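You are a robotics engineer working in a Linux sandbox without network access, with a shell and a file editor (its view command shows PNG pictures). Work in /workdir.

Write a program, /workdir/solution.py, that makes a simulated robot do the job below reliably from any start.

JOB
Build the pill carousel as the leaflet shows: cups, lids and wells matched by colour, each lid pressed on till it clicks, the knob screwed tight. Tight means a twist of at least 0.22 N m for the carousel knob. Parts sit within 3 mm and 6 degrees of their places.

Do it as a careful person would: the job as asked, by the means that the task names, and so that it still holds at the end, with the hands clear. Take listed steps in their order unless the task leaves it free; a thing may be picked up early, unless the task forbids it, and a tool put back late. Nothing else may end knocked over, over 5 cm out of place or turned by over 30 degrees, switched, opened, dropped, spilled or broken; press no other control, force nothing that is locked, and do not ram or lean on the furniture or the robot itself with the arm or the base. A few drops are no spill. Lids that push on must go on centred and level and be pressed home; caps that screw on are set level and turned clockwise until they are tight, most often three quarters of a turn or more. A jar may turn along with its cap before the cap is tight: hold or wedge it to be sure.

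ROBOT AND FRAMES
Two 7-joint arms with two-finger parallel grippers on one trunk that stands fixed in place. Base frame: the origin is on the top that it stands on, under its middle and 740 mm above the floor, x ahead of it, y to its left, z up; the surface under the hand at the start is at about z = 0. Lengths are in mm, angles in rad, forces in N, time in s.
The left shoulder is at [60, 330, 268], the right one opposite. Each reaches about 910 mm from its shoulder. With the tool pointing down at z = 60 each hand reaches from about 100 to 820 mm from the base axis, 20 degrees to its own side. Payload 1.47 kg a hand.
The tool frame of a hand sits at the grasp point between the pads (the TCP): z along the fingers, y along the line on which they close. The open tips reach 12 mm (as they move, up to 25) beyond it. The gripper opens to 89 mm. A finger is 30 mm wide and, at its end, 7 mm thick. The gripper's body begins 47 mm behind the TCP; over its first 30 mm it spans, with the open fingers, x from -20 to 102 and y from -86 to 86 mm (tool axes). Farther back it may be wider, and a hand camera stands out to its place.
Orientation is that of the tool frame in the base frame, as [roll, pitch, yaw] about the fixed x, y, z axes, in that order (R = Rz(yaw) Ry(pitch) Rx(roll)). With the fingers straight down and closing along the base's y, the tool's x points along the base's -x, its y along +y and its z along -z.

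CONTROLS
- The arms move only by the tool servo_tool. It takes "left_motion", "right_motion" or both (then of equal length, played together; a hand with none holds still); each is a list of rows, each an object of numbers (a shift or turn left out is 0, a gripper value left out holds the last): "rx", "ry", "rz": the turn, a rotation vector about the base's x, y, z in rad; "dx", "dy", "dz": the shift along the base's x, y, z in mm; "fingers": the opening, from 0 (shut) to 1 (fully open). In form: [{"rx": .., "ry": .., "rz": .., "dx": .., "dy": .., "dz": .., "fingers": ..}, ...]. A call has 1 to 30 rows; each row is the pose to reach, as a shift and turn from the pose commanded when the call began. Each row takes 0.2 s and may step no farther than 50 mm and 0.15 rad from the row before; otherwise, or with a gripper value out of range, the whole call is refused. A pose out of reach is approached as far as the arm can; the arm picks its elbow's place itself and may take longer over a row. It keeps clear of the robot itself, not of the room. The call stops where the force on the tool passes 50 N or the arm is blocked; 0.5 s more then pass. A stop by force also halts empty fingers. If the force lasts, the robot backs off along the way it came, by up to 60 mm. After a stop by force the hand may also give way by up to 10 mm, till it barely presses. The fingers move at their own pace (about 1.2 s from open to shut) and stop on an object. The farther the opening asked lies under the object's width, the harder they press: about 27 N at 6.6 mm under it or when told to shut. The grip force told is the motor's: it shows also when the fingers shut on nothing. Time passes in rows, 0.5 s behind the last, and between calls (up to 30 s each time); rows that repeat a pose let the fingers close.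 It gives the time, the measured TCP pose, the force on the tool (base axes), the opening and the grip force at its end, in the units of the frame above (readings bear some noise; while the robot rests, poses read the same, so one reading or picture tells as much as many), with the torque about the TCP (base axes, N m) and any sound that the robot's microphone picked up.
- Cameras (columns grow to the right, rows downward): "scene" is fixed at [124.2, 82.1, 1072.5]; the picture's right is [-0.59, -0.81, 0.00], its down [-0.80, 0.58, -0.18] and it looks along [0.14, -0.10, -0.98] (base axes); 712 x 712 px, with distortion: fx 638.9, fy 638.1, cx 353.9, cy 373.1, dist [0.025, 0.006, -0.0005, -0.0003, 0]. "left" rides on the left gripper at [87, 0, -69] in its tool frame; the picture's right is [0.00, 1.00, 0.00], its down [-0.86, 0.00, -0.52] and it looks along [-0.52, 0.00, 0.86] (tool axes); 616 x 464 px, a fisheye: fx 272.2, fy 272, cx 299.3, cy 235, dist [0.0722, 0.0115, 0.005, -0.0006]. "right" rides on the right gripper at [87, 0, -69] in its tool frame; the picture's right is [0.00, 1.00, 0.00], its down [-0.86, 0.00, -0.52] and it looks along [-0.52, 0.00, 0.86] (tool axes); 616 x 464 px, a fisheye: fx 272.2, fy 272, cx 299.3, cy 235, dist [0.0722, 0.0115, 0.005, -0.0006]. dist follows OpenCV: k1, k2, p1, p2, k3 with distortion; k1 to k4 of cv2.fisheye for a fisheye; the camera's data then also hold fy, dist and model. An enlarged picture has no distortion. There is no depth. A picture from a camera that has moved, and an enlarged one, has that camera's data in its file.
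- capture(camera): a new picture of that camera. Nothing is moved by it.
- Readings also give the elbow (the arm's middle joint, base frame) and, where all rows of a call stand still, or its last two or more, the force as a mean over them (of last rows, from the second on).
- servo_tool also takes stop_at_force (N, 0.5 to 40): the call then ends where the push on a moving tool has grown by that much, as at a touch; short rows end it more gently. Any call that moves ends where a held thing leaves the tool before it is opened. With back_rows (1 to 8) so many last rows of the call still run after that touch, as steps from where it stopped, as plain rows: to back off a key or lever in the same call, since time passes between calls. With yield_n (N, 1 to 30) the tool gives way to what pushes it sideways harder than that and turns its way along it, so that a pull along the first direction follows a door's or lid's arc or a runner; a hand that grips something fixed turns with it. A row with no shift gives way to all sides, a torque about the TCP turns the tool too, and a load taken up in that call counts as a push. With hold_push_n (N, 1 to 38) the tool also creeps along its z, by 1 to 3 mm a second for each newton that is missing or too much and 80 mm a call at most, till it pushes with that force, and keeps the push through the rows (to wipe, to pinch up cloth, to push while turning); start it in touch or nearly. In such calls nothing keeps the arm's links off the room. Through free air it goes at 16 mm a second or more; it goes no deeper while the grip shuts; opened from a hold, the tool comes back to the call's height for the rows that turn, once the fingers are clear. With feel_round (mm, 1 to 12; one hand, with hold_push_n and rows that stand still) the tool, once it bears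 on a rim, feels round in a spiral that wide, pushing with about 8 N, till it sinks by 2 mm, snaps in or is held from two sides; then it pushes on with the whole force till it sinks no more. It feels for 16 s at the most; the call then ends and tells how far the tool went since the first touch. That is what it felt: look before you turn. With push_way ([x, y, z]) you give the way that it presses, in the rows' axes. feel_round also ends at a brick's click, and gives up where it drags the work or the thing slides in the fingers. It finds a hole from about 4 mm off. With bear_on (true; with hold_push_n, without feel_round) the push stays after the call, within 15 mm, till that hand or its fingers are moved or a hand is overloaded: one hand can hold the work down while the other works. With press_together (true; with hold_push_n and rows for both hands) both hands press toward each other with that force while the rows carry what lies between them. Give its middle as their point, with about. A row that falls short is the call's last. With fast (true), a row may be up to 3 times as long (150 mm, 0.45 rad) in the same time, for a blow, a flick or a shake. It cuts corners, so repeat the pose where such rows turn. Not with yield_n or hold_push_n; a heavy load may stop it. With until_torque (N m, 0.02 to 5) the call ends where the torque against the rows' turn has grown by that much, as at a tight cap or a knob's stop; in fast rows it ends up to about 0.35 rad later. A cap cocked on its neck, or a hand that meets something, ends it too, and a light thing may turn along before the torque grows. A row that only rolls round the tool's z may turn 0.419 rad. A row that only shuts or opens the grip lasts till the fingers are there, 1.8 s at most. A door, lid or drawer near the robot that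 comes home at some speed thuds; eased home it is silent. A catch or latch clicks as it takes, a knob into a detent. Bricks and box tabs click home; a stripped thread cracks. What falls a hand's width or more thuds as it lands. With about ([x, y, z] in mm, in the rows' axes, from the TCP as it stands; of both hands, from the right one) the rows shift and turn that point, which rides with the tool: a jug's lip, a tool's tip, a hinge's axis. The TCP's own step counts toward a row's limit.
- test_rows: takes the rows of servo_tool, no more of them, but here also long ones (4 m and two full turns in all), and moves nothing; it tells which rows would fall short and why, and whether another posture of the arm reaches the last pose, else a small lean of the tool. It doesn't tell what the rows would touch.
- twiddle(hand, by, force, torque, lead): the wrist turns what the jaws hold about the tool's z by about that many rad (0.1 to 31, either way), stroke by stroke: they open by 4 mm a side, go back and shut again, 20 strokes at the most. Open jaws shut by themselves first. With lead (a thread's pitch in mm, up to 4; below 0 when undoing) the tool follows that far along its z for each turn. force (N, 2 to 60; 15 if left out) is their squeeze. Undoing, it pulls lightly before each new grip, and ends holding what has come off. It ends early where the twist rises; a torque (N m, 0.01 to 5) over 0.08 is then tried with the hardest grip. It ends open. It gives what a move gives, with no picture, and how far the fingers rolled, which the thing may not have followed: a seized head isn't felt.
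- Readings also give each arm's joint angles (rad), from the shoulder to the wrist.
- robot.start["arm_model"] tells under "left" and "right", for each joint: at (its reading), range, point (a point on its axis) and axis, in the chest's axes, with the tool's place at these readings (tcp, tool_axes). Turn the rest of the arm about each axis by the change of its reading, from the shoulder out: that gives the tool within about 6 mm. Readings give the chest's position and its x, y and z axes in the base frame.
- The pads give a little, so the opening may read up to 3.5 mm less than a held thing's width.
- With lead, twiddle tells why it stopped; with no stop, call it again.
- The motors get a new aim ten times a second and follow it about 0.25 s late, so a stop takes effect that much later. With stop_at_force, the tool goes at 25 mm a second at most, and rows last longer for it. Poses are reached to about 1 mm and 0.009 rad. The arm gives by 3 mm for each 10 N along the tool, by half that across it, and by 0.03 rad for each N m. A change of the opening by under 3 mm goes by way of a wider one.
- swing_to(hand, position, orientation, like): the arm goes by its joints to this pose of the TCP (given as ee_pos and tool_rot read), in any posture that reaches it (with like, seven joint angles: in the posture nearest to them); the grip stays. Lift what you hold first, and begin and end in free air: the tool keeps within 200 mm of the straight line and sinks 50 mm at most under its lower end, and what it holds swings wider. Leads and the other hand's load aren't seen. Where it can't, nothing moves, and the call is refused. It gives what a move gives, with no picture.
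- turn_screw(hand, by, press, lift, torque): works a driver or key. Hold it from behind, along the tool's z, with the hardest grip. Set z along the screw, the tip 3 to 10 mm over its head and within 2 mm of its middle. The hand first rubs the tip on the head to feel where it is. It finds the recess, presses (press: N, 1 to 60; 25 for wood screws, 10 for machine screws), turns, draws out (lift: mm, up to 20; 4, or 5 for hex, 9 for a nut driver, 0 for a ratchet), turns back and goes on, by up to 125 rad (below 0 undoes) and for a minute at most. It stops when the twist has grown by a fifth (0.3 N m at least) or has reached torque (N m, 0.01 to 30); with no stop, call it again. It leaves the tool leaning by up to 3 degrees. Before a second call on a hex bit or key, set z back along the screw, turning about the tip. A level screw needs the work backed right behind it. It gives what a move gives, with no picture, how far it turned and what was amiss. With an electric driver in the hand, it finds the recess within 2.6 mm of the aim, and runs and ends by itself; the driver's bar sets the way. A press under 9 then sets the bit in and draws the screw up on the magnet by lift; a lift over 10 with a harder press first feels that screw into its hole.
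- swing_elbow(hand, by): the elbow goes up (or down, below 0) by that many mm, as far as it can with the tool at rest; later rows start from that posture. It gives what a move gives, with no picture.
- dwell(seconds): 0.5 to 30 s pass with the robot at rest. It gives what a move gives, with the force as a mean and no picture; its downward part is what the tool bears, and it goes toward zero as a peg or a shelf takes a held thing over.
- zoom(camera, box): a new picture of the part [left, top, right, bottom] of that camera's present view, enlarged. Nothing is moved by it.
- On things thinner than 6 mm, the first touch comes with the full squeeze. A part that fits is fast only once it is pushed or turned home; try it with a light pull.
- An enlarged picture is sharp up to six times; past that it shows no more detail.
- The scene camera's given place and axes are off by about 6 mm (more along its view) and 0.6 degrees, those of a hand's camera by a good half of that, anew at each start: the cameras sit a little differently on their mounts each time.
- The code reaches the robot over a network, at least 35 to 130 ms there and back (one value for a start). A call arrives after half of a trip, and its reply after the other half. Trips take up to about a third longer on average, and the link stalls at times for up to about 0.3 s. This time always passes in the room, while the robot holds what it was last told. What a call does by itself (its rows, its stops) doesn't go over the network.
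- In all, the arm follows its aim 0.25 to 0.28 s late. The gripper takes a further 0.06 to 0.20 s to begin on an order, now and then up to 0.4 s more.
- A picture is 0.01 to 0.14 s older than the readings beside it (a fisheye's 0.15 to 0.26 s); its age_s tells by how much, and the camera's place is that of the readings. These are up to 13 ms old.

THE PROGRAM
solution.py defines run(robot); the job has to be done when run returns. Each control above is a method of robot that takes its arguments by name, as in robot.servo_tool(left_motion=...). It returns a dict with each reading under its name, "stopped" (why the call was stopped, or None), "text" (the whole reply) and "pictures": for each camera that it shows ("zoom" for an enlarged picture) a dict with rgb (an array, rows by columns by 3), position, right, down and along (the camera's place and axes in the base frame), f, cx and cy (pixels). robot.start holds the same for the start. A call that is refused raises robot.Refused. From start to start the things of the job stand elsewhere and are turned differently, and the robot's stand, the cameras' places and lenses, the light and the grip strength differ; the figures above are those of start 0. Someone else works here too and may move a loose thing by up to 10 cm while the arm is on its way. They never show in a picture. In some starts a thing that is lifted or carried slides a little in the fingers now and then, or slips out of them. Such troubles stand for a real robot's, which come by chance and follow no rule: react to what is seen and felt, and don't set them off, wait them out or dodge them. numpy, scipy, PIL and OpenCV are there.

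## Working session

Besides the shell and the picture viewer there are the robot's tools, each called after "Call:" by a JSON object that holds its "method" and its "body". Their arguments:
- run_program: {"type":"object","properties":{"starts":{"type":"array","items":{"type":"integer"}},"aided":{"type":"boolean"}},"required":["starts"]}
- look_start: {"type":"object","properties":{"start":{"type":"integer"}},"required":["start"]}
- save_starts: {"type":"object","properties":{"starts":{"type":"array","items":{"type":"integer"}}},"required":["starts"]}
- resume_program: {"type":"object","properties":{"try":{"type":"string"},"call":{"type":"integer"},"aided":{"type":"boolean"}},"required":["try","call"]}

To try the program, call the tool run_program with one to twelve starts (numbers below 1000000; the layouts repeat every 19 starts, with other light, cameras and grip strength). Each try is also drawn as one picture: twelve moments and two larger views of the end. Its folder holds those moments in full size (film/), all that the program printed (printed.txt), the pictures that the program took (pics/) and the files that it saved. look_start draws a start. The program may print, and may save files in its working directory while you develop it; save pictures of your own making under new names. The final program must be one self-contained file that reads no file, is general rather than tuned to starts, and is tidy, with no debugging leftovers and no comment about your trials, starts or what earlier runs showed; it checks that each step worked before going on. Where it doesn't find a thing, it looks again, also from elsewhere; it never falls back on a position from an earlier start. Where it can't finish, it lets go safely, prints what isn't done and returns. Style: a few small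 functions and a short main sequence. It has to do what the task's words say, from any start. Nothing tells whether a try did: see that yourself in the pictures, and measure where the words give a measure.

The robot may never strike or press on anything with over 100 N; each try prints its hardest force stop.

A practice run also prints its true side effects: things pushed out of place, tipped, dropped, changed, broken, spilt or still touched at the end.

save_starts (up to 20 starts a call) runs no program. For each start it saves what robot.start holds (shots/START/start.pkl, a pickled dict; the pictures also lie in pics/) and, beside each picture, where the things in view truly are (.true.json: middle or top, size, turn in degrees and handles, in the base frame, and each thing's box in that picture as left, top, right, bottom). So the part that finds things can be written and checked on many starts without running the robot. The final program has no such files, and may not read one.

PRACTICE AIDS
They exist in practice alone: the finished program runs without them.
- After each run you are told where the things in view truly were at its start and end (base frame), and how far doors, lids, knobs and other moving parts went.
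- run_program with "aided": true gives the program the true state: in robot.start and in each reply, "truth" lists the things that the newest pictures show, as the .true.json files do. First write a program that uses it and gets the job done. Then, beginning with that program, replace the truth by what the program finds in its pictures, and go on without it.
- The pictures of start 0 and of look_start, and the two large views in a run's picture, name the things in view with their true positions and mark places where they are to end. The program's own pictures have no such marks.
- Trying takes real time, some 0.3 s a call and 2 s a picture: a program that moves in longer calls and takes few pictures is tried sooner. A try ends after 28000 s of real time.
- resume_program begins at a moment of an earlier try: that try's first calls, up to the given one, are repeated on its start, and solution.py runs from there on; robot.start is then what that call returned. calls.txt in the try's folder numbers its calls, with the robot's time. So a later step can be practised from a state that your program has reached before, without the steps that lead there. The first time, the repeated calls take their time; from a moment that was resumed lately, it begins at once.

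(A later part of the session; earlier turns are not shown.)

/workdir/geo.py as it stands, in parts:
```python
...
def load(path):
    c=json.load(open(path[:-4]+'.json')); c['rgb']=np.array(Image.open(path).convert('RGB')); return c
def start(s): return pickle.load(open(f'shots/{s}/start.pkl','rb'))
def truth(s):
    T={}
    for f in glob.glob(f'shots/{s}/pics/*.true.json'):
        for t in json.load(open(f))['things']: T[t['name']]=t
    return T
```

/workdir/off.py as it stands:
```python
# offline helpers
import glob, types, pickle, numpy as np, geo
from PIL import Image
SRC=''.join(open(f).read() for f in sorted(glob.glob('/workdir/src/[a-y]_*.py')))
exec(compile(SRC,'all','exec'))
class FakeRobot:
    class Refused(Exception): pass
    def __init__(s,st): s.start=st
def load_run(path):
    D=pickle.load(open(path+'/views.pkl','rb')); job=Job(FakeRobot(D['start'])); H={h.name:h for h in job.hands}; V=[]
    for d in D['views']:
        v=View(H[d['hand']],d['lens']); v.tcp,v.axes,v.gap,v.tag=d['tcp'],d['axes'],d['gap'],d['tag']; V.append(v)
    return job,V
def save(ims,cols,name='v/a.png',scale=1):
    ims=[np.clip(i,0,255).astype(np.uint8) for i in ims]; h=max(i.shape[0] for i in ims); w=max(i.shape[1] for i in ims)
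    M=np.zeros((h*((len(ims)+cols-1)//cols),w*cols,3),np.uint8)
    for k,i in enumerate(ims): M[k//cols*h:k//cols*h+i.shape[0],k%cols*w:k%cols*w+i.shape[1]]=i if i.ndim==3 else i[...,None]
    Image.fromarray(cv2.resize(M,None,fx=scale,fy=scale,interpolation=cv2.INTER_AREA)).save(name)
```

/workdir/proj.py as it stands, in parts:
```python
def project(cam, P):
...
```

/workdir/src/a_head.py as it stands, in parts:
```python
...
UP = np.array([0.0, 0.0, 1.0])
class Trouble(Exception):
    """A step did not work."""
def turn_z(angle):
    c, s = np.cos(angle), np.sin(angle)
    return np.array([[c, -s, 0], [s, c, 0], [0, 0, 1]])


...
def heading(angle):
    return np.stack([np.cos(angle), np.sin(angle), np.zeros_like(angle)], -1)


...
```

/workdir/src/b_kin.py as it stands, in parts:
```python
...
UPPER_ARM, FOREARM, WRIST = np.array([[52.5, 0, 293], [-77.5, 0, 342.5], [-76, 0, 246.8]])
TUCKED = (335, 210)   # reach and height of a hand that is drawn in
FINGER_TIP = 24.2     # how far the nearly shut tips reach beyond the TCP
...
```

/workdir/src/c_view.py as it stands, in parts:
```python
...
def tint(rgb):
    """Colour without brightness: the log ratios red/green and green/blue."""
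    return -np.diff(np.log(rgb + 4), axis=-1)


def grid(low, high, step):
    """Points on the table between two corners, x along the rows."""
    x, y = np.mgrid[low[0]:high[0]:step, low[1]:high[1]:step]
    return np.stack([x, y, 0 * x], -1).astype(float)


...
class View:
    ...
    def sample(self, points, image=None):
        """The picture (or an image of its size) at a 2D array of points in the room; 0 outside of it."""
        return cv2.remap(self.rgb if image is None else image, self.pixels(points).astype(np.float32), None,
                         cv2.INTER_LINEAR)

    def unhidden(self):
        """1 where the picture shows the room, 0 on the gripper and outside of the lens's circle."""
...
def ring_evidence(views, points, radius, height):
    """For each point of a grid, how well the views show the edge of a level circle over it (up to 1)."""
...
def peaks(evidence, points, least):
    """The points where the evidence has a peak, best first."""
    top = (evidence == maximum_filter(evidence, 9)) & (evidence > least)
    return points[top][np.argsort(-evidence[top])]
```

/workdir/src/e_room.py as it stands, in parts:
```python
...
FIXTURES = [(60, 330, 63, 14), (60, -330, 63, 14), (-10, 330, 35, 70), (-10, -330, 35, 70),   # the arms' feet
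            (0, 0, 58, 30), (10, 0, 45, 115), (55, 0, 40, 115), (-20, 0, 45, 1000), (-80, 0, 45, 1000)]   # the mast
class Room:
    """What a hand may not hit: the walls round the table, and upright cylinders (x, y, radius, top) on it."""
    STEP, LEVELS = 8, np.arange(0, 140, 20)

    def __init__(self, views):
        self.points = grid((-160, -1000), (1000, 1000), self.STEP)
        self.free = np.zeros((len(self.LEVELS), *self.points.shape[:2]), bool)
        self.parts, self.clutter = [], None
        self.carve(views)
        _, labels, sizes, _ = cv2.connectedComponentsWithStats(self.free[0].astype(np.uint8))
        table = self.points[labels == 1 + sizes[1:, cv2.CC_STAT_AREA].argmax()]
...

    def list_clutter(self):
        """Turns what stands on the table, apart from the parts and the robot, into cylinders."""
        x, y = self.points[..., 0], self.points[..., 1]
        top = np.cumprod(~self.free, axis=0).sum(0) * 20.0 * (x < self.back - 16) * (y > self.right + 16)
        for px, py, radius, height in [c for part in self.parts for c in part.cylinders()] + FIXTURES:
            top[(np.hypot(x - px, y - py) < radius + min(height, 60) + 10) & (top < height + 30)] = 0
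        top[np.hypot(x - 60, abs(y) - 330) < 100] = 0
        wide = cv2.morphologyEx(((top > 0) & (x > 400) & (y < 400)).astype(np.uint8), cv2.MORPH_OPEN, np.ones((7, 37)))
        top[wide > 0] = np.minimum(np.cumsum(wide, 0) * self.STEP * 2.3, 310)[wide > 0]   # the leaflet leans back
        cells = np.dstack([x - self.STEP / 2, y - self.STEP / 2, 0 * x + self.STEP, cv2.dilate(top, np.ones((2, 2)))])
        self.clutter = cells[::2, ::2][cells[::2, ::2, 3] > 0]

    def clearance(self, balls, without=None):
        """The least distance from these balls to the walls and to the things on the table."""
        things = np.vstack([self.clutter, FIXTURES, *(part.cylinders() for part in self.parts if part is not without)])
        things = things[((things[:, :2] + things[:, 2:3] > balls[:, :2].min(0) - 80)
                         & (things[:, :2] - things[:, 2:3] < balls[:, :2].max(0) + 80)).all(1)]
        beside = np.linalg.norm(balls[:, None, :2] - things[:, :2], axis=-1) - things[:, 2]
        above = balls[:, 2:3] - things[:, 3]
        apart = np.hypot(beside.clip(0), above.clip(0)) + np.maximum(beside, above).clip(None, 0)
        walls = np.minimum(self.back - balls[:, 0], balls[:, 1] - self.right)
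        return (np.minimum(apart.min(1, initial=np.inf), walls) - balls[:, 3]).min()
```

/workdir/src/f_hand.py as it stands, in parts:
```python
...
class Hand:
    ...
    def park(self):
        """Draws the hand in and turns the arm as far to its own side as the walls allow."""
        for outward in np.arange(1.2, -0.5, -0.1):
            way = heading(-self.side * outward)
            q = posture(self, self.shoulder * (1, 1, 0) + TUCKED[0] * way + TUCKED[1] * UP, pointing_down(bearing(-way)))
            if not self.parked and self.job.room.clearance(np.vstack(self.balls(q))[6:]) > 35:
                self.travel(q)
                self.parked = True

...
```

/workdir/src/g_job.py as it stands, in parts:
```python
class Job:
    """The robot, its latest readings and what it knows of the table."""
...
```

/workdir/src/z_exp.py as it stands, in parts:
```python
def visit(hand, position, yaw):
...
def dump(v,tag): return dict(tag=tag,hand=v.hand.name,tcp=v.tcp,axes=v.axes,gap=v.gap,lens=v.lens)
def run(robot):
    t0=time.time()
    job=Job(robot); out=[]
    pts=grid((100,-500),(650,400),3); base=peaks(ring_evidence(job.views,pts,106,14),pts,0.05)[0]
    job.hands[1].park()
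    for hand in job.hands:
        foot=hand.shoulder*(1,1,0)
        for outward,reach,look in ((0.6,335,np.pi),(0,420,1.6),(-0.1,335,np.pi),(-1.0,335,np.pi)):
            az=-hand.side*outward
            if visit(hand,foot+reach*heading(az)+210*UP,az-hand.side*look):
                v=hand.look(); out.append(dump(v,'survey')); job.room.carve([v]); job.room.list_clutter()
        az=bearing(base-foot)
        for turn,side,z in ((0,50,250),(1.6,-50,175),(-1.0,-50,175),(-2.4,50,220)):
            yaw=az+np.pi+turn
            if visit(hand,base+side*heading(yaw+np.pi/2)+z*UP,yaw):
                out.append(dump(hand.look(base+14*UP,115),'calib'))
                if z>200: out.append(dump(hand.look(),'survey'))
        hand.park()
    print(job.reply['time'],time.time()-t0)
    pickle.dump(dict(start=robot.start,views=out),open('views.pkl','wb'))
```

```bash
cd /workdir && python - <<'E'
s=open('src/e_room.py').read()
a=s.index("    def list_clutter"); b=s.index("    def clearance")
s=s[:a]+'''    def list_clutter(self):
        """Turns what stands on the table, apart from the parts and the robot, into cylinders."""
        x, y = self.points[..., 0], self.points[..., 1]
        top = np.cumprod(~self.free, axis=0).sum(0) * 20.0 * (x < self.back - 16) * (y > self.right + 16)
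        for px, py, radius, height in [c for part in self.parts for c in part.cylinders()]:
            distance = np.hypot(x - px, y - py)
            top[(distance < radius + 10) | (distance < radius + height + 10) & (top < height + 30)] = 0
        from_arm = np.hypot(x - 60, abs(y) - 330)
        top[from_arm < 220] = top[from_arm < 220].clip(0, 120)
        top[(from_arm < 90) | (x < 100) & (abs(y) < 70)] = 0

        def broad(cells, size):
            return cv2.morphologyEx(cells.astype(np.uint8), cv2.MORPH_OPEN, np.ones(size), borderValue=0)

        leaflet = cv2.dilate(broad((top > 0) & (x > 400) & (y < 200), (7, 37)), np.ones((3, 9))) * (top > 0)
        top[leaflet > 0] = (np.cumsum(leaflet, 0) * self.STEP * 2.3).clip(0, 300)[leaflet > 0]   # it leans back
        boxes = broad((top > 0) & (leaflet == 0) & (x > 150) & (from_arm > 220), (17, 17))
        top[cv2.dilate(boxes, np.ones((19, 7))) > 0] = 300   # a box may have a clear lid that stands open
        cells = np.dstack([x - self.STEP / 2, y - self.STEP / 2, 0 * x + self.STEP, cv2.dilate(top, np.ones((2, 2)))])
        self.clutter = cells[::2, ::2][cells[::2, ::2, 3] > 0]

'''+s[b:]
s=s.replace("np.arange(0, 140, 20)","np.arange(0, 300, 20)")
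open('src/e_room.py','w').write(s)
s=open('src/b_kin.py').read()
s=s.replace("TUCKED = (335, 210)","TUCKED = (345, 335)")
open('src/b_kin.py','w').write(s)
s=open('src/f_hand.py').read()
s=s.replace("np.arange(1.2, -0.5, -0.1)","np.arange(0.7, -0.5, -0.1)").replace("[6:]) > 35:","[6:]) > 20:")
open('src/f_hand.py','w').write(s)
s=open('src/z_exp.py').read()
s=s.replace("((0.6,335,np.pi),(0,420,1.6),(-0.1,335,np.pi),(-1.0,335,np.pi))","((-1.0,345,np.pi),(-0.2,420,1.6),(0.4,345,np.pi))").replace("+210*UP","+335*UP")
open('src/z_exp.py','w').write(s)
E
cat >> off.py <<'E'
def show_room(room):
    im=np.zeros((580,1000,3),np.uint8)
    for x,y,r,t in room.clutter: cv2.circle(im,(int((1000-y)/2),int((1000-x)/2)),4,[int(c) for c in cv2.applyColorMap(np.uint8([[t*0.85]]),cv2.COLORMAP_JET)[0,0,::-1]],-1)
    for x,y,r,t in [c for p in room.parts for c in p.cylinders()]+FIXTURES: cv2.circle(im,(int((1000-y)/2),int((1000-x)/2)),int(r/2),(255,255,255),1)
    cv2.line(im,(int((1000-room.right)/2),0),(int((1000-room.right)/2),600),(255,255,255)); cv2.line(im,(0,int((1000-room.back)/2)),(1000,int((1000-room.back)/2)),(255,255,255))
    return im
class KinRobot(FakeRobot):
    def __init__(s,st): s.start=st; s.r=dict(st); s.log=[]
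    def swing_to(s,hand,position,orientation,like):
        s.r=dict(s.r); s.r[hand+'_ee_pos']=position; s.r[hand+'_tool_rot']=orientation; s.r[hand+'_joint angles']=like; s.log.append((hand,np.round(position))); return s.r
    def dwell(s,seconds): return s.r
E
cat > t_room.py <<'E'
from off import *
exec(open('src/z_exp.py').read())
ims=[]
for s in range(19):
    R=KinRobot(geo.start(s)); job=Job(R); base=np.array(geo.truth(s)['carousel base']['centre'])*(1,1,0); print(s,end=' ')
    if s in (7,17): ims.append(show_room(job.room))
    job.hands[1].park()
    for hand in job.hands:
        foot=hand.shoulder*(1,1,0)
        for outward,reach,look in ((-1.0,345,np.pi),(-0.2,420,1.6),(0.4,345,np.pi)):
            az=-hand.side*outward
            visit(hand,foot+reach*heading(az)+335*UP,az-hand.side*look)
        hand.park()
    print(len(R.log),R.log[-1])
save(ims,2)
E
python t_room.py
```

```text
0 9 ('right', array([ 345., -525.,  335.]))
1 skip right [ 377.77 -464.35  335.  ] -3.541592653589793
8 ('right', array([ 398., -399.,  335.]))
2 9 ('right', array([ 378., -464.,  335.]))
3 9 ('right', array([ 345., -525.,  335.]))
4 skip right [ 377.77 -464.35  335.  ] -3.541592653589793
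8 ('right', array([ 398., -399.,  335.]))
5 9 ('right', array([ 345., -525.,  335.]))
6 skip right [ 377.77 -464.35  335.  ] -3.541592653589793
9 ('right', array([ 398., -399.,  335.]))
7 9 ('right', array([ 363., -495.,  335.]))
8 9 ('right', array([ 324., -552.,  335.]))
9 9 ('right', array([ 324., -552.,  335.]))
10 9 ('right', array([ 378., -464.,  335.]))
11 skip right [ 377.77 -464.35  335.  ] -3.541592653589793
8 ('right', array([ 398., -399.,  335.]))
12 9 ('right', array([ 324., -552.,  335.]))
13 9 ('right', array([ 345., -525.,  335.]))
14 skip right [ 377.77 -464.35  335.  ] -3.541592653589793
8 ('right', array([ 398., -399.,  335.]))
15 skip right [ 377.77 -464.35  335.  ] -3.541592653589793
8 ('right', array([ 398., -399.,  335.]))
16 10 ('right', array([ 378., -464.,  335.]))
17 9 ('right', array([ 324., -552.,  335.]))
18 9 ('right', array([ 345., -525.,  335.]))
```

```bash
cd /workdir && python - <<'E'
from off import *
ims=[]
for r in ('012_start3','012_start16'):
    job,V=load_run('runs/'+r)
    C=[v for v in V if v.tag=='calib']
    ims+=[C[1].lens['rgb']*1.2,C[6].lens['rgb']*1.2, cv2.resize(C[1].lens['rgb'][60:265,200:405]*1.2,(616,616),interpolation=cv2.INTER_CUBIC)]
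save(ims,3)
E
```

```text
(no output)
```

View /workdir/v/a.png

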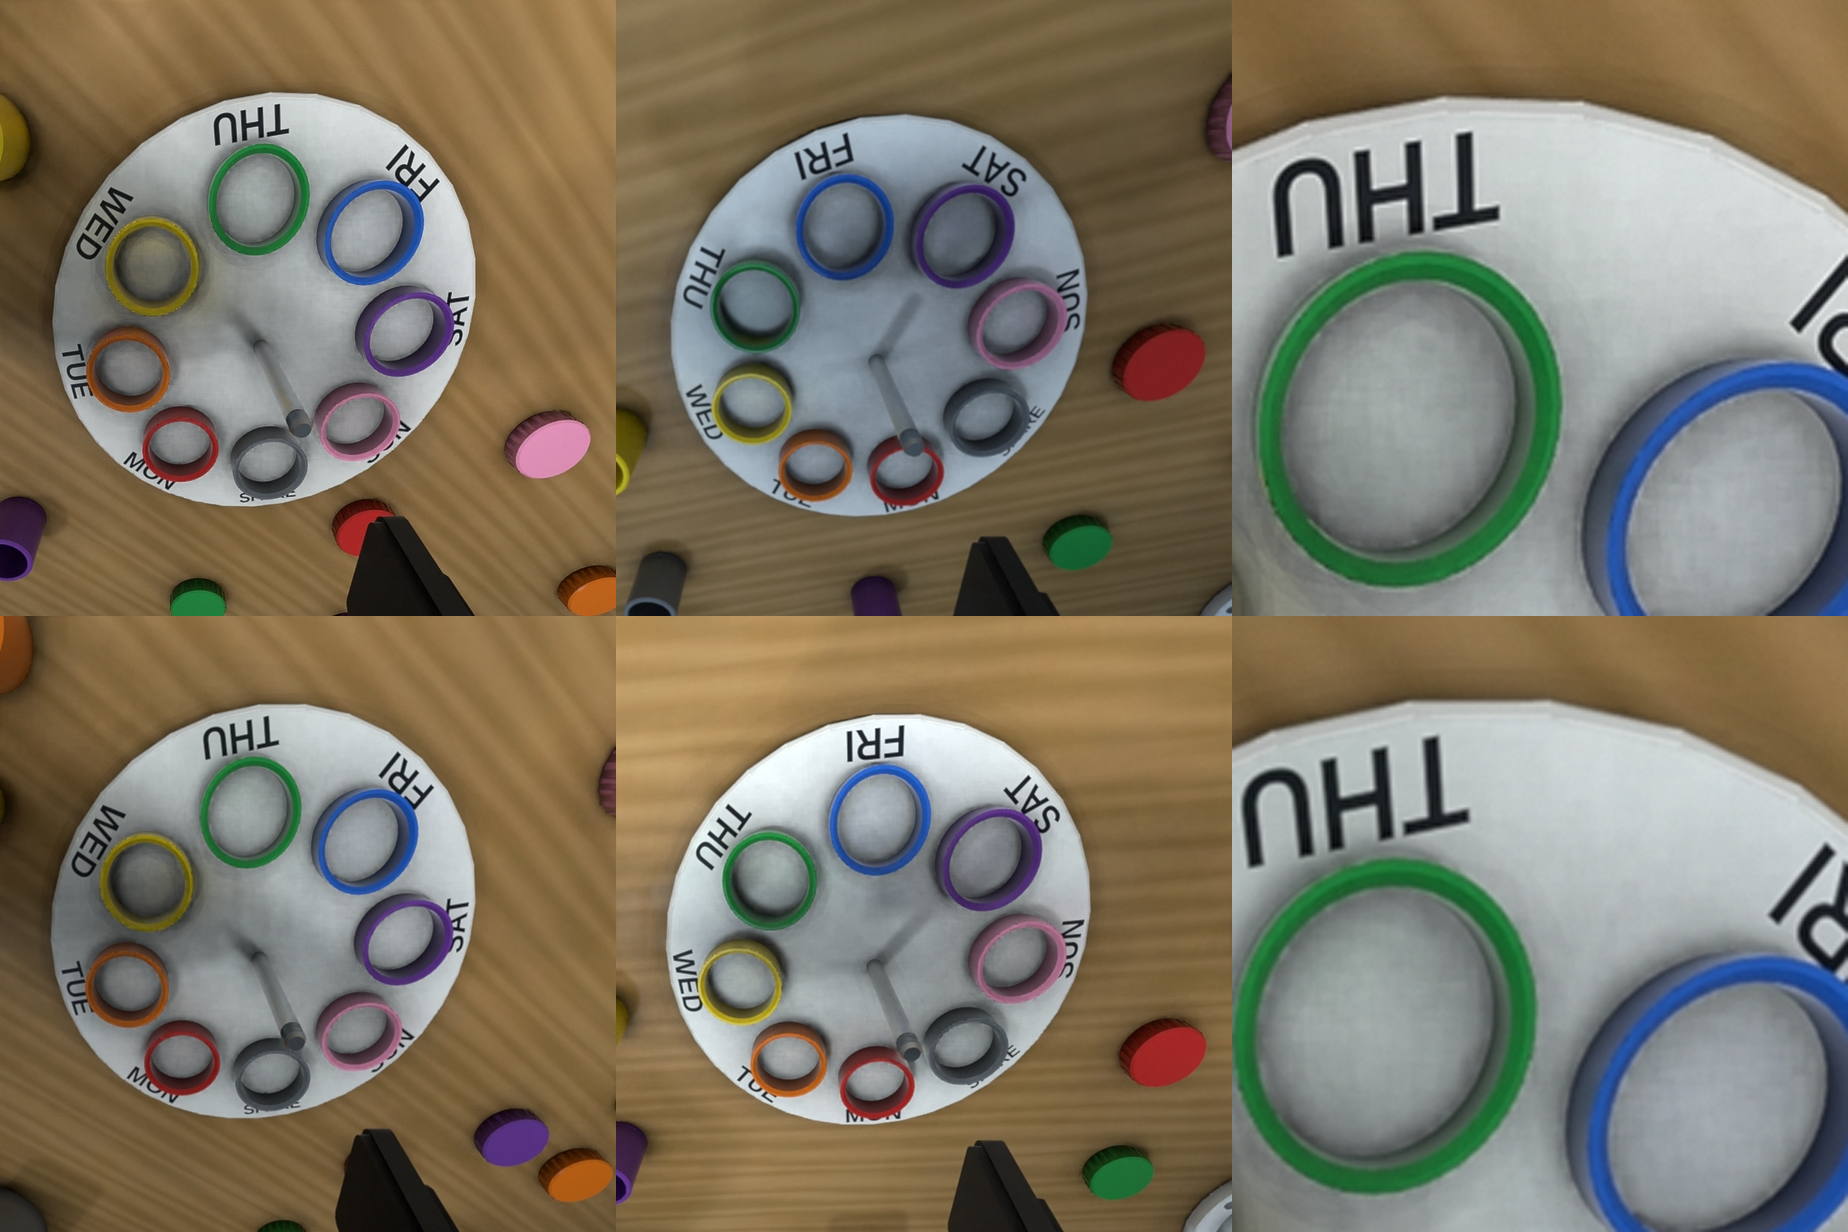

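```bash
cd /workdir && cat >> src/c_view.py <<'E'
FAR, NEAR, BOTH = 1, -1, 0   # the side of a circle, seen from the camera, that makes a clean edge


def outline(circles):
    """Points round circles (x, y, z, radius, side), each with its outward direction and the circle's side."""
    rows = [(np.array([x, y, z]) + radius * outward, outward, side) for x, y, z, radius, side in circles
            for outward in heading(np.linspace(0, 2 * np.pi, int(40 + radius), endpoint=False))]
    return tuple(np.array(column) for column in zip(*rows))


def placed(points, pose):
    """Points of a thing in the room, for its pose: x, y, z, yaw, and its lean about the room's x and y."""
    return points @ (Rotation.from_rotvec([*pose[4:], 0]).as_matrix() @ turn_z(pose[3])).T + pose[:3]


def find_edges(view, shape, pose, reach):
    """Looks across a thing's outline for the strongest edge; gives the points, their edge pixels and normals."""
    points, outward, side = shape
    here = placed(points, pose)
    facing = ((placed(points + outward, pose) - here) * (here - view.eye)).sum(1)
    pixel = view.pixels(here)
    along = view.pixels(placed(points + 0.1 * np.cross(UP, outward), pose)) - pixel
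    normal = along[:, ::-1] * (1, -1) / np.linalg.norm(along, axis=1, keepdims=True)
    scale = np.linalg.norm(view.pixels(here + view.axes[:, 1]) - pixel, axis=1)[:, None]   # pixels per mm
    offsets = np.linspace(-reach, reach, 41)
    line = pixel[:, None] + (offsets * scale)[..., None] * normal[:, None]
    colours = np.dstack([map_coordinates(layer, line.T[::-1], order=1, cval=np.nan).T for layer in view.rgb.T.swapaxes(1, 2)])
    slope = np.linalg.norm(np.gradient(colours, offsets, axis=1), axis=-1)
    wanted = (facing * side >= 0) & np.isfinite(slope).all(1)
    best = np.nan_to_num(slope).argmax(1)
    found = wanted & (best > 0) & (best < 40) & (slope.max(1) > 5)
    return points[found], line[found, best[found]], (normal / scale)[found], wanted.sum()


def misfit(view, edges, pose):
    """How far, in mm, the edges that were found lie from the outline."""
    points, pixels, normals, _ = edges
    return ((view.pixels(placed(points, pose)) - pixels) * normals).sum(1)


def fit_outline(view, shape, pose, free, reaches=(3, 2, 1.2, 1.2)):
    """Moves the free numbers of a pose till the outline lies on edges; gives it and the share that does."""
    pose = np.array(pose, float)

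    def errors(values):
        pose[free] = values
        return np.r_[misfit(view, edges, pose), 0.01 * (values - first)]

    first = pose[free]
    for reach in reaches:
        edges = find_edges(view, shape, pose, reach)
        pose[free] = least_squares(errors, pose[free], loss='cauchy', f_scale=reach / 5, x_scale='jac').x
    return pose, (abs(misfit(view, edges, pose)) < 0.4).sum() / max(edges[-1], 20)


E
cat > t_cal.py <<'E'
from off import *
import sys,time
def base_circles(d):
    R,ro,zo,ri,zi,rd=d
    W=R*heading(np.arange(8)*np.pi/4)
    return [(0,0,14,rd,FAR)]+[(x,y,zo,ro,FAR) for x,y,_ in W]+[(x,y,zi,ri,NEAR) for x,y,_ in W]
D0=np.array([68,20.6,28,17.6,26,105.6])
ims=[]
for r in sorted(glob.glob('runs/01[12]*/views.pkl')):
    job,V=load_run(r[:-10]); s=int(r.split('start')[1].split('/')[0]); T=geo.truth(s)['carousel base']
    for hand in job.hands:
        C=[v for v in V if v.tag=='calib' and v.hand is hand]; m0=hand.mount.copy()
        pose=np.array([*T['centre'][:2],0,np.radians(T['yaw']-90),0,0]); d=D0.copy()
        for it,reach in enumerate((8,4,2,1.5,1.2,1,1)):
            n=1 if it<2 else 17
            sh=outline(base_circles(d)[:n]); E=[find_edges(v,sh,pose,reach) for v in C]
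            idx=[np.array([np.flatnonzero((sh[0]==p).all(1))[0] for p in e[0]]) for e in E]
            def f(v):
                hand.mount=v[:6]; pose[[0,1,3]]=v[6:9]; P=outline(base_circles(v[9:])[:n])[0]
                return np.concatenate([misfit(c,(P[i],)+e[1:],pose) for c,e,i in zip(C,E,idx)]+[(v[:6]-m0)*([.03]*3+[20]*3),(v[9:]-D0)*(.05 if it>2 else 10)])
            x=least_squares(f,np.r_[hand.mount,pose[[0,1,3]],d],loss='cauchy',f_scale=reach/5,x_scale='jac').x; res=f(x); d=x[9:]
        print(s,hand.name[0],(hand.mount-m0)*([1]*3+[1000]*3),'|',pose[:2]-T['centre'][:2],round(np.degrees(pose[3])+90-T['yaw'],2),'|',d,np.median(abs(res)).round(3),len(res))
E
python t_cal.py
```

```text
7 l [-0.07 -3.04  3.16 -5.02 -0.55 -2.09] | [ 0.16 -0.15] -0.01 | [ 68.17  20.76  29.6   18.    29.02 106.  ] 0.148 2381
7 r [ 1.9   6.55 -3.12  1.96 -0.65 -3.15] | [-0.01 -0.13] -0.05 | [ 68.21  20.78  29.58  17.59  27.8  105.87] 0.103 2411Traceback (most recent call last):
  File "/workdir/t_cal.py", line 21, in <module>
    x=least_squares(f,np.r_[hand.mount,pose[[0,1,3]],d],loss='cauchy',f_scale=reach/5,x_scale='jac').x; res=f(x); d=x[9:]
      ~~~~~~~~~~~~~^^^^^^^^^^^^^^^^^^^^^^^^^^^^^^^^^^^^^^^^^^^^^^^^^^^^^^^^^^^^^^^^^^^^^^^^^^^^^^^^^
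    return func(*args, **kwargs)
    result = trf(vector_fun.fun, vector_fun.jac, x0, f0, J0, lb, ub, ftol, xtol,
                 gtol, max_nfev, x_scale, loss_function, tr_solver,
                 tr_options.copy(), verbose, callback=callback_wrapped)
    return trf_no_bounds(
        fun, jac, x0, f0, J0, ftol, xtol, gtol, max_nfev, x_scale,
        loss_function, tr_solver, tr_options, verbose, callback=callback)
    f_new = fun(x_new)
    self._update_fun()
    ~~~~~~~~~~~~~~~~^^
    self.f = self.fun_wrapped(xp_copy(self.x))
             ~~~~~~~~~~~~~~~~^^^^^^^^^^^^^^^^^
    return np.atleast_1d(self.fun(x))
                         ~~~~~~~~^^^
    return self.f(x, *self.args, **self.kwargs)
           ~~~~~~^^^^^^^^^^^^^^^^^^^^^^^^^^^^^^
  File "/workdir/t_cal.py", line 20, in f
    return np.concatenate([misfit(c,(P[i],)+e[1:],pose) for c,e,i in zip(C,E,idx)]+[(v[:6]-m0)*([.03]*3+[20]*3),(v[9:]-D0)*(.05 if it>2 else 10)])
                                     ~^^^
IndexError: index 144 is out of bounds for axis 0 with size 144
```

```bash
cd /workdir && sed -i 's/int(40 + radius), endpoint/48 if radius < 50 else 144, endpoint/' src/c_view.py && sed -i 's/D0=np.array(.*/D0=np.array([68.2,20.8,29.6,17.6,27.8,105.9])/' t_cal.py && time python t_cal.py
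```

```text
7 l [-0.38 -2.92  3.36 -4.03 -0.23 -2.43] | [ 0.16 -0.15] 0.02 | [ 68.12  20.75  29.54  17.6   27.93 105.85] 0.101 2063
7 r [ 1.89  6.61 -3.1   2.14 -0.85 -2.99] | [-0.   -0.13] -21600.06 | [ 68.19  20.79  29.56  17.6   27.86 105.86] 0.146 2066
11 l [  4.38   2.29  -7.03  -0.68   5.75 -13.12] | [-0.16  0.06] -3238.83 | [ 68.66  18.57  33.12  18.82  27.99 105.58] 0.228 1614
11 r [-5.82 -1.82  0.19  9.66  6.92  3.72] | [-0.18  0.2 ] -114486.55 | [ 68.33  21.53  27.36  17.92  30.48 105.7 ] 0.258 1525
12 l [-2.55  1.73  5.18  2.   -2.5   1.46] | [-0.25  0.26] -0.37 | [ 67.93  20.67  29.28  17.56  27.74 105.55] 0.102 2069
12 r [ 1.24 -3.93 -0.9  -2.46 -5.78  1.86] | [-0.14  0.26] -2283120.54 | [ 68.03  20.68  29.14  17.6   27.6  105.57] 0.103 2057
16 l [-1.51  2.38 -5.19  0.91 -3.59 -1.77] | [-0.12 -0.23] -0.41 | [ 68.17  20.78  29.55  17.62  28.02 105.94] 0.103 2075
16 r [ 0.49  4.78 -2.69  3.36 -6.59  0.34] | [-0.05 -0.28] -633960.53 | [ 68.13  20.73  29.27  17.6   27.52 105.68] 0.152 2070
3 l [-1.63 -0.26 -4.05  2.52  7.08  0.68] | [-0.37  0.1 ] -16.32 | [ 67.75  21.41  30.48  16.06  28.15 105.67] 0.227 1370
3 r [ 3.85  0.22 -2.88 -4.09  9.78  4.72] | [-0.57  0.07] -11.37 | [ 68.43  21.56  28.31  18.26  27.41 105.49] 0.243 1281
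4 l [ 1.75 -1.53  0.06  1.35  2.52  0.84] | [-0.26  0.05] -4.86 | [ 68.65  21.29  29.9   17.24  24.94 105.83] 0.299 1538
4 r [ 0.4   0.53 -3.    2.31 -0.14 -0.56] | [-0.26  0.31] -3949925.15 | [ 68.81  21.19  29.33  17.85  27.8  105.9 ] 0.304 1549
real	0m35.494s
user	1m5.472s
sys	0m0.180s
```

```bash
cd /workdir && python - <<'E'
s=open('t_cal.py').read()
s=s.replace("(v[9:]-D0)*(.05 if it>2 else 10)])","(v[9:]-D0)*(.05 if it>2 else 10),[(v[8]-np.radians(T['yaw']-90))*1]])").replace("x_scale='jac'","x_scale=[1]*3+[.004]*3+[1,1,.01]+[1]*6")
open('t_cal.py','w').write(s)
E
export OMP_NUM_THREADS=1; time python t_cal.py
```

```text
7 l [-0.38 -3.02  3.21 -4.11  0.13 -2.88] | [ 0.18 -0.14] -0.78 | [ 69.32  20.98  28.86  19.05  28.15 105.92] 0.203 1622
7 r [ 1.87  6.65 -3.17  2.43 -0.75 -3.46] | [-0.02 -0.14] -2.16 | [ 68.97  20.07  27.93  18.3   29.13 105.88] 0.261 1549
11 l [  4.17   2.25  -7.03  -0.31   6.35 -12.98] | [-0.16  0.04] -10.61 | [ 67.57  22.39  29.97  18.36  25.71 105.56] 0.263 1438
11 r [-4.94 -1.52  0.58  7.8   3.9   4.38] | [-0.19  0.14] -0.25 | [ 68.03  20.75  29.37  17.55  27.78 105.69] 0.102 2047
12 l [-2.56  1.73  5.18  2.02 -2.47  1.43] | [-0.25  0.26] -0.37 | [ 67.93  20.67  29.27  17.56  27.73 105.55] 0.104 2070
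12 r [ 1.25 -3.93 -0.89 -2.49 -5.83  1.88] | [-0.14  0.26] -0.54 | [ 68.03  20.68  29.13  17.6   27.6  105.57] 0.104 2058
16 l [-1.52  2.38 -5.2   0.92 -3.55 -1.78] | [-0.12 -0.23] -0.41 | [ 68.17  20.78  29.55  17.62  28.02 105.94] 0.102 2076
16 r [ 0.5   4.79 -2.69  3.35 -6.6   0.35] | [-0.05 -0.28] -0.53 | [ 68.13  20.73  29.27  17.6   27.52 105.68] 0.151 2071
3 l [-1.8  -0.47 -3.99  2.34  7.94  0.74] | [-0.37  0.08] 0.13 | [ 67.99  20.74  29.57  17.54  27.88 105.62] 0.1 2072
3 r [ 4.46  0.4  -2.66 -5.37  7.77  5.4 ] | [-0.54  0.03] 0.25 | [ 67.92  20.68  29.23  17.52  27.6  105.49] 0.103 2057
4 l [ 2.04 -1.4   0.14  0.81  1.59  1.5 ] | [-0.3   0.09] -0.12 | [ 68.04  20.71  29.8   17.53  28.02 105.84] 0.15 2076
4 r [ 0.25  0.95 -3.05  3.7  -0.57 -1.16] | [-0.26  0.27] -0.09 | [ 68.12  20.81  29.79  17.52  28.06 105.89] 0.151 2073
real	0m24.748s
user	0m24.549s
sys	0m0.196s
```

```bash
cd /workdir && cat > src/d_parts.py <<'E'
# ---------------------------------------------------------------- the parts

TINTS = {'red': (1.4, 0.0), 'orange': (0.8, 1.2), 'yellow': (0.2, 1.6), 'green': (-1.1, 0.7), 'blue': (-0.8, -0.7),
         'purple': (0.6, -1.1), 'pink': (0.45, -0.25), 'grey': (-0.05, -0.05)}   # in the wells' order, clockwise
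WELL_CIRCLE, FLOOR = 68, 14


@dataclass(frozen=True)
class Kind:
    name: str
    radius: float   # of its top, where it is gripped
    height: float
    tips: float     # how far over its underside the finger tips stay
    seat: float     # height of its underside in the finished carousel
    edges: tuple    # height, radius and clean side of the circles that outline it


CUP = Kind('cup', 17, 42, 21, FLOOR, ((42, 17, FAR), (41, 14.5, NEAR), (0, 17, NEAR)))
LID = Kind('lid', 20.3, 13, 2.3, 46.5, ((13, 20.2, FAR), (13, 20.2, NEAR), (0, 20.2, NEAR)))
SLEEVE = Kind('sleeve', 12, 52, 30, FLOOR, ((52, 12, BOTH), (52, 5, BOTH), (0, 12, NEAR)))
COVER = Kind('cover', 16, 25, 7, 66, ((25, 16, BOTH), (25, 5, BOTH)))
KNOB = Kind('knob', 16.7, 21, 6, 98, ((21, 16.7, FAR), (0, 16.7, NEAR)))


@dataclass(eq=False)
class Part:
    kind: Kind
    colour: str
    pose: np.ndarray   # of the middle of its underside

    def __str__(self):
        return f'{self.colour} {self.kind.name}'.strip()

    def outline(self):
        return outline([(0, 0, *edge) for edge in self.kind.edges])

    def cylinders(self):
        x, y, z = self.pose[:3]
        return [(x, y, self.kind.radius, z + self.kind.height)] + [(x, y, 92, z + 4)] * (self.kind is COVER)


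class Base:
    """The carousel's base; its own x axis points at the red well."""

    def __init__(self, position):
        self.pose, self.fitted = np.r_[position, 0, 0, 0], []

    @staticmethod
    def place(colour):
        """A colour's well, or with no colour the post, in the base's own axes."""
        return WELL_CIRCLE * heading(-list(TINTS).index(colour) * np.pi / 4) if colour else np.zeros(3)

    def rim(self, colour):
        """The circles that show of a well or of what stands in it; the first is the outer rim."""
        x, y, _ = self.place(colour)
        for part in self.fitted[::-1]:
            if part.colour == colour:
                return [(x, y, z + part.kind.seat, radius, side) for z, radius, side in part.kind.edges if z > 0]
        return [(x, y, 29.5, 20.7, FAR), (x, y, 27.8, 17.55, NEAR)] if colour else []

    def outline(self):
        return outline([(0, 0, FLOOR, 105.7, FAR)] + [circle for colour in (*TINTS, '') for circle in self.rim(colour)])

    def cylinders(self):
        x, y = self.pose[:2]
        tops = [(*placed(self.place(colour), self.pose)[:2], 20.7, self.rim(colour)[0][2]) for colour in TINTS]
        return [(x, y, 106, FLOOR), (x, y, 5, 100)] + tops + [
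            c for part in self.fitted if not part.colour for c in Part(part.kind, '', self.pose + np.r_[part.kind.seat * UP, 0, 0, 0]).cylinders()]

    def colour_error(self, view, pose):
        """How far the rims' colours, for this pose, are from what they should be."""
        around = heading(np.arange(12) * np.pi / 6)
        rims = np.array([(x, y, z) + (radius - 1.5) * around for x, y, z, radius, _ in (self.rim(c)[0] for c in TINTS)])
        return np.linalg.norm(tint(view.sample(placed(rims, pose))) - np.array([*TINTS.values()])[:, None], axis=-1).mean()

    def locate(self, view, free=(0, 1, 3)):
        """The base's pose in a view: where it was, else nearby."""
        pose, share = fit_outline(view, self.outline(), self.pose, list(free))
        if share < 0.5 or self.colour_error(view, pose) > 0.7:
            points = grid(self.pose[:2] - 250, self.pose[:2] + 250, 2)
            evidence = ring_evidence([view], points, 106, FLOOR)
            pose = np.r_[points.reshape(-1, 3)[evidence.argmax()], 0, 0, 0]
            pose, _ = fit_outline(view, outline([(0, 0, FLOOR, 105.7, FAR)]), pose, [axis for axis in free if axis < 3], (5, 3))
            pose[3] = min(np.radians(np.arange(-180, 180)), key=lambda yaw: self.colour_error(view, np.r_[pose[:3], yaw, 0, 0]))
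            pose, share = fit_outline(view, self.outline(), pose, list(free), (2, 1.5, 1.2, 1.2))
        self.note = (round(share, 2), round(self.colour_error(view, pose), 2))  #DBG
        if share < 0.4:
            raise Trouble('the base is not in sight')
        return pose


def calibrate(hand, views, base):
    """Fits the camera's mount, and the base's pose, so that these views of the base agree."""
    shape, given = base.outline(), hand.mount.copy()
    poses = [base.locate(view, free=(0, 1, 2, 3)) for view in views]

    def errors(values):
        hand.mount, base.pose[[0, 1, 3]] = values[:6], values[6:]
        return np.concatenate([misfit(view, found, base.pose) for view, found in zip(views, edges)]
                              + [(hand.mount - given) * np.repeat([0.03, 20], 3)])

    values = np.r_[given, poses[0][[0, 1, 3]]]
    for spread in (2, 0.25):
        edges = [find_edges(view, shape, pose, 1.2) for view, pose in zip(views, poses)]
        values = least_squares(errors, values, loss='cauchy', f_scale=spread, x_scale=[1, 1, 1, .004, .004, .004, 1, 1, .01]).x
        poses = [base.pose] * len(views)
    errors(values)
    print('  mount', hand.name, (hand.mount - given) * np.repeat([1, 1000], 3), base.pose, [round((abs(misfit(view, found, base.pose)) < 0.4).sum() / found[-1], 2) for view, found in zip(views, edges)])  #DBG
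    return all((abs(misfit(view, found, base.pose)) < 0.4).sum() > 0.5 * found[-1] for view, found in zip(views, edges))


E
sed -i "s/loss='cauchy', f_scale=reach \/ 5, x_scale='jac').x/loss='cauchy', f_scale=reach \/ 5, x_scale=size).x/; s/return np.r_\[misfit(view, edges, pose), 0.01 \* (values - first)\]/return np.r_[misfit(view, edges, pose), 0.02 * (values - first) \/ size]/; s/    first = pose\[free\]/    first, size = pose[free], np.repeat([1, 0.02], 3)[free]/" src/c_view.py
cat > t_det.py <<'E'
from off import *
import sys,time
out={}
for r in sorted(glob.glob('runs/01[12]*/views.pkl')):
    job,V=load_run(r[:-10]); s=int(r.split('start')[1].split('/')[0]); T=geo.truth(s); t=time.time()
    pts=grid((100,-500),(650,400),3); base=Base(peaks(ring_evidence(job.views,pts,106,14),pts,0.05)[0])
    for hand in job.hands:
        calibrate(hand,[v for v in V if v.tag=='calib' and v.hand is hand],base)
    print(s,base.note,time.time()-t)
    out[s]=(r[:-10],[h.mount for h in job.hands],base.pose)
pickle.dump(out,open('cal.pkl','wb'))
E
export OMP_NUM_THREADS=1; python t_det.py | sed 's/np.float64//g'
```

```text
  mount left [-0.54 -2.78  3.71 -3.55 -0.53 -2.26] [250.17 -20.13   0.    -3.14   0.     0.  ] [(0.87), (0.91), (0.85), (0.89)]
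  mount right [ 1.63  6.84 -2.66  3.09 -1.16 -2.82] [249.98 -20.14   0.    -3.14   0.     0.  ] [(0.85), (0.84), (0.86), (0.89)]
7 ((0.9), (0.21)) 1.7533183097839355
  mount left [  5.11   2.27  -6.92  -2.55   3.99 -11.93] [350.82  34.05   0.     3.1    0.     0.  ] [(0.89), (0.88), (0.81), (0.85)]
  mount right [-4.99 -1.51  0.57  7.93  4.    4.32] [350.81  34.15   0.     3.1    0.     0.  ] [(0.87), (0.86), (0.85), (0.89)]
11 ((0.88), (0.28)) 1.1810832023620605
  mount left [-2.59  1.6   4.78  2.02 -1.77  1.23] [ 316.75 -177.75    0.      3.1     0.      0.  ] [(0.88), (0.89), (0.83), (0.91)]
  mount right [ 0.86 -3.98 -1.36 -1.36 -4.52  1.16] [ 316.87 -177.73    0.      3.1     0.      0.  ] [(0.85), (0.91), (0.85), (0.89)]
12 ((0.88), (0.21)) 1.539231777191162
  mount left [-1.79  2.61 -4.65  1.8  -3.93 -1.58] [292.88 -30.2    0.     3.13   0.     0.  ] [(0.87), (0.87), (0.83), (0.88)]
  mount right [ 0.09  4.82 -2.83  4.5  -5.71  0.04] [292.95 -30.28   0.     3.13   0.     0.  ] [(0.85), (0.87), (0.86), (0.86)]
16 ((0.89), (0.22)) 1.1720101833343506
  mount left [-1.63 -0.54 -3.94  1.75  7.72  0.82] [359.62 -62.92   0.    -3.1    0.     0.  ] [(0.88), (0.9), (0.85), (0.87)]
  mount right [ 4.46  0.18 -3.15 -5.58  8.65  4.95] [359.47 -62.96   0.    -3.1    0.     0.  ] [(0.85), (0.9), (0.85), (0.89)]
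3 ((0.52), (0.29)) 1.8405916690826416
  mount left [ 2.24 -1.29  0.61  0.3   0.5   2.04] [380.68  36.11   0.     3.12   0.     0.  ] [(0.89), (0.9), (0.8), (0.84)]
  mount right [ 0.54  1.19 -2.27  3.01 -2.5  -0.14] [380.72  36.26   0.     3.12   0.     0.  ] [(0.8), (0.88), (0.77), (0.87)]
4 ((0.88), (0.19)) 1.1105539798736572
```

```bash
cd /workdir && cat >> off.py <<'E'
def calibrated(s):
    path,mounts,pose=pickle.load(open('cal.pkl','rb'))[s]; job,V=load_run(path)
    for h,m in zip(job.hands,mounts): h.mount=m
    base=Base(pose[:3]); base.pose=pose
    return job,job.views+[v for v in V if v.tag=='survey'],base
E
cat > t_det2.py <<'E'
from off import *
import sys,time
ims=[]
for s in map(int,sys.argv[1:]):
    job,V,base=calibrated(s); T=geo.truth(s); pts=grid((-100,job.room.right),(job.room.back,base.pose[1]+600),2)
    for kind in (CUP,LID,SLEEVE,KNOB,COVER):
        t=time.time(); ev=ring_evidence(V,pts,*((92,3) if kind is COVER else (kind.radius,kind.height)))
        P=[p for p in peaks(ev,pts,0.2) if np.linalg.norm(p-base.pose[:3])>106]
        if kind is CUP or kind is KNOB: ims.append((ev.clip(0,1)*255)[::-1,::-1])
        print(s,kind.name,round(time.time()-t,1))
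        for p in P[:{CUP:14,LID:11}.get(kind,3)]:
            ring=(p+kind.height*UP+(kind.radius-(1.5 if kind is CUP else 4))*heading(np.arange(16)*np.pi/8))[None]
            cs=[]
            for v in V:
                if v.sample(ring,v.unhidden()).all() and np.linalg.norm(v.eye-p)<600:
                    c=v.sample(ring)[0]; o=v.sample((p+(kind.radius+25)*heading(np.arange(16)*np.pi/8))[None])[0]
                    cs.append(np.r_[np.median(tint(c),0)-v.hand.table_tint+(0.2,0.36),np.log((np.median(c.mean(1))+1)/(np.median(o.mean(1))+1))])
            n,d=min(((k,np.linalg.norm(np.array(t['centre'][:2])-p[:2])) for k,t in T.items()),key=lambda a:a[1])
            print('   ',p[:2],ev[(pts==p).all(-1)][0].round(2),np.median(cs,0) if cs else None,len(cs),(n,round(float(d),1)) if d<30 else '')
save(ims,2)
E
python t_det2.py 7 4
```

```text
7 cup 1.1
    [238. 216.] 0.85 [-0.41 -0.62 -0.21] 7 ('blue pill cup', 0.0)
    [168. 186.] 0.82 [ 0.   -0.01 -0.1 ] 6 ('grey pill cup', 1.0)
    [306. 292.] 0.82 [-0.68  0.6  -0.37] 4 ('green pill cup', 1.0)
    [206. 292.] 0.79 [ 0.42 -0.21  0.24] 6 ('pink pill cup', 1.0)
    [240. 130.] 0.78 [0.13 1.2  0.04] 9 ('yellow pill cup', 2.2)
    [300. 130.] 0.77 [ 0.55  0.92 -0.02] 7 ('orange pill cup', 1.0)
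    [ 60. 108.] 0.76 [ 0.4  -0.63 -0.21] 4 ('purple pill cup', 1.0)
    [ -8. 216.] 0.53 [ 0.72  0.23 -0.45] 3 ('red pill cup', 1.0)
    [186. 496.] 0.47 [0.17 0.14 0.14] 2 
    [ 152. -384.] 0.4 [-0.6  -0.67 -0.15] 3 
    [ 190. -156.] 0.37 [ 1.18  0.14 -0.1 ] 7 ('red cup lid', 19.7)
    [ 368. -400.] 0.37 [ 0.15  0.28 -0.11] 4 
    [ 170. -416.] 0.36 [ 0.19  0.36 -0.14] 3 
    [484. -20.] 0.34 [ 0.09  0.02 -0.19] 9 
7 lid 1.1
    [ 180. -172.] 0.9 [ 1.33 -0.   -0.2 ] 7 ('red cup lid', 1.0)
    [ 278. -248.] 0.86 [ 0.5  -0.91 -0.11] 5 
    [ 328. -166.] 0.83 [ 0.4  -0.27  0.53] 8 
    [ 362. -290.] 0.81 [0.09 1.56 0.27] 5 ('yellow cup lid', 1.0)
    [ 358. -412.] 0.78 [-0.06 -0.09  0.01] 4 
    [ 152. -278.] 0.74 [-1.1   0.66 -0.33] 4 ('green cup lid', 2.0)
    [ 206. -404.] 0.65 [0.59 1.1  0.08] 3 ('orange cup lid', 1.4)
    [ 134. -430.] 0.64 [-0.57 -0.66 -0.03] 3 ('blue cup lid', 1.0)
    [244. 420.] 0.48 [-0.1  -0.26 -0.66] 4 
    [  22. -242.] 0.46 [ 0.04  0.04 -1.  ] 7 
    [ 34. 118.] 0.45 [ 0.49 -0.82 -0.28] 4 ('purple pill cup', 28.2)
7 sleeve 1.1
    [ 414. -102.] 0.79 [-0.04 -0.05  0.71] 8 ('spacer sleeve', 0.0)
    [172. 178.] 0.68 [-0.1  -0.12 -1.43] 6 ('grey pill cup', 8.1)
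    [ 68. 104.] 0.67 [ 0.89 -1.45 -1.44] 4 ('purple pill cup', 8.5)
7 knob 1.1
    [  28. -236.] 0.79 [-0.09 -0.14 -0.99] 7 
    [174. 422.] 0.68 [ 0.11 -0.03  0.06] 5 
    [242. 422.] 0.67 [-0.03 -0.11  0.07] 4 
7 cover 1.2
    [454. 206.] 0.62 [-0.04 -0.06  0.85] 9 ('carousel cover', 1.4)
4 cup 1.2
    [388. 266.] 0.86 [-0.47 -0.56 -0.26] 9 ('blue pill cup', 1.4)
    [404. 336.] 0.83 [-0.55  0.6  -0.43] 9 ('green pill cup', 1.0)
    [304. 388.] 0.81 [ 0.37 -0.18  0.26] 7 ('pink pill cup', 1.4)
    [292. 194.] 0.81 [0.11 1.21 0.16] 9 ('yellow pill cup', 1.0)
    [462. 232.] 0.8 [ 0.55  0.86 -0.08] 8 ('orange pill cup', 0.0)
    [224. 152.] 0.73 [ 0.43 -0.7  -0.26] 6 ('purple pill cup', 2.0)
    [186. 302.] 0.71 [ 0.01  0.   -0.29] 6 ('grey pill cup', 1.0)
    [148. 410.] 0.68 [ 0.97  0.19 -0.35] 4 ('red pill cup', 1.4)
    [180. -48.] 0.52 [-0.71  0.63 -0.3 ] 6 ('green cup lid', 18.0)
    [ 350. -312.] 0.48 [0.41 0.76 0.  ] 4 ('orange cup lid', 17.5)
    [584.  24.] 0.38 [ 0.18  0.03 -0.22] 6 
    [468. 614.] 0.38 [ 0.06  0.73 -0.27] 3 
    [ 220. -342.] 0.35 [ 0.18  0.33 -0.09] 5 
    [468. 596.] 0.35 [ 0.12  0.86 -0.04] 3 
4 lid 1.2
    [ 378. -210.] 0.89 [ 0.5  -0.89 -0.09] 8 
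    [ 356. -126.] 0.89 [ 1.3   0.01 -0.15] 8 ('red cup lid', 1.0)
    [162. -48.] 0.88 [-1.17  0.66 -0.32] 6 ('green cup lid', 1.0)
    [ 438. -118.] 0.87 [ 0.41 -0.27  0.5 ] 7 
    [ 298. -226.] 0.86 [-0.07 -0.1  -0.02] 8 
    [ 450. -196.] 0.84 [0.09 1.57 0.3 ] 7 ('yellow cup lid', 1.0)
    [ 188. -350.] 0.81 [-0.74 -0.73 -0.05] 5 ('blue cup lid', 1.4)
    [ 336. -318.] 0.77 [0.63 1.21 0.08] 3 ('orange cup lid', 2.2)
    [344. 472.] 0.51 [-0.1  -0.22 -0.64] 5 
    [460. 228.] 0.5 [ 0.64  1.2  -0.55] 8 ('orange pill cup', 4.5)
    [ 236. -222.] 0.5 [ 0.16  0.21 -0.99] 6 
4 sleeve 1.2
    [470. 422.] 0.79 [-0.04 -0.05  0.68] 8 ('spacer sleeve', 1.0)
    [232. 148.] 0.65 [ 0.83 -1.34 -1.47] 7 ('purple pill cup', 7.2)
    [296. 190.] 0.55 [ 0.21  2.37 -0.63] 9 ('yellow pill cup', 6.4)
4 knob 1.2
    [ 236. -222.] 0.82 [-0.07 -0.13 -0.96] 7 
    [166. -48.] 0.73 [-1.25  0.67 -0.31] 6 ('green cup lid', 4.1)
    [274. 542.] 0.72 [ 0.11 -0.01  0.09] 3 
4 cover 1.5
    [640. 290.] 0.57 [-0.04 -0.05  0.85] 3 ('carousel cover', 2.2)
```

```bash
cd /workdir && python - <<'E'
from off import *
ims=[]
for s in (7,11):
    job,V,base=calibrated(s); T=geo.truth(s)['carousel cover']; c=np.array(T['centre'])*(1,1,0)
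    v=min(V,key=lambda v:np.linalg.norm(v.eye-c)+1e3*(1-v.sample(c+92*heading(np.arange(16.))[None],v.unhidden()).mean()))
    pts=grid((-110,-110),(110,110),0.35)@turn_z(np.radians(T['yaw'])).T+c+3*UP
    print(v.eye,c,T); ims.append(v.sample(pts)*1.6)
S=pickle.load(open('runs/004_start10/shots10.pkl','rb'))
c=[s for s in S if s[0]=='carousel coverz'][0][4]; T=geo.truth(10)['carousel cover']; print(T,c['position'])
pts=grid((-110,-110),(110,110),0.35)@turn_z(np.radians(T['yaw'])).T+np.array(T['centre'])*(1,1,0)+3*UP
ims.append(cv2.remap(c['rgb'],geo.project(c,pts).astype(np.float32),None,cv2.INTER_CUBIC)*1.3)
ims+=[[s for s in S if s[0]==n][0][4]['rgb']*1.3 for n in ('carousel coverz','blue pill cupz','spacer sleevez')]
save(ims,3,scale=0.9)
E
```

```text
[465.34 291.41 296.27] [455. 205.   0.] {'name': 'carousel cover', 'centre': [455.0, 205.0, 13.0], 'size': [184.0, 184.0, 25.0], 'yaw': -84.0, 'tilt': 0, 'foot_top_z': [0.0, 25.0], 'box': [312, 138, 437, 257]}
[480.13 238.94 287.43] [560. 301.   0.] {'name': 'carousel cover', 'centre': [560.0, 301.0, 13.0], 'size': [184.0, 184.0, 25.0], 'yaw': -100.0, 'tilt': 0, 'foot_top_z': [0.0, 25.0], 'box': [346, 207, 442, 293]}
{'name': 'carousel cover', 'centre': [560.0, 236.0, 13.0], 'size': [184.0, 184.0, 25.0], 'yaw': -43.0, 'tilt': 0, 'foot_top_z': [0.0, 25.0], 'box': [328, 208, 435, 301]} [472.5 235.2 199.9]
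```

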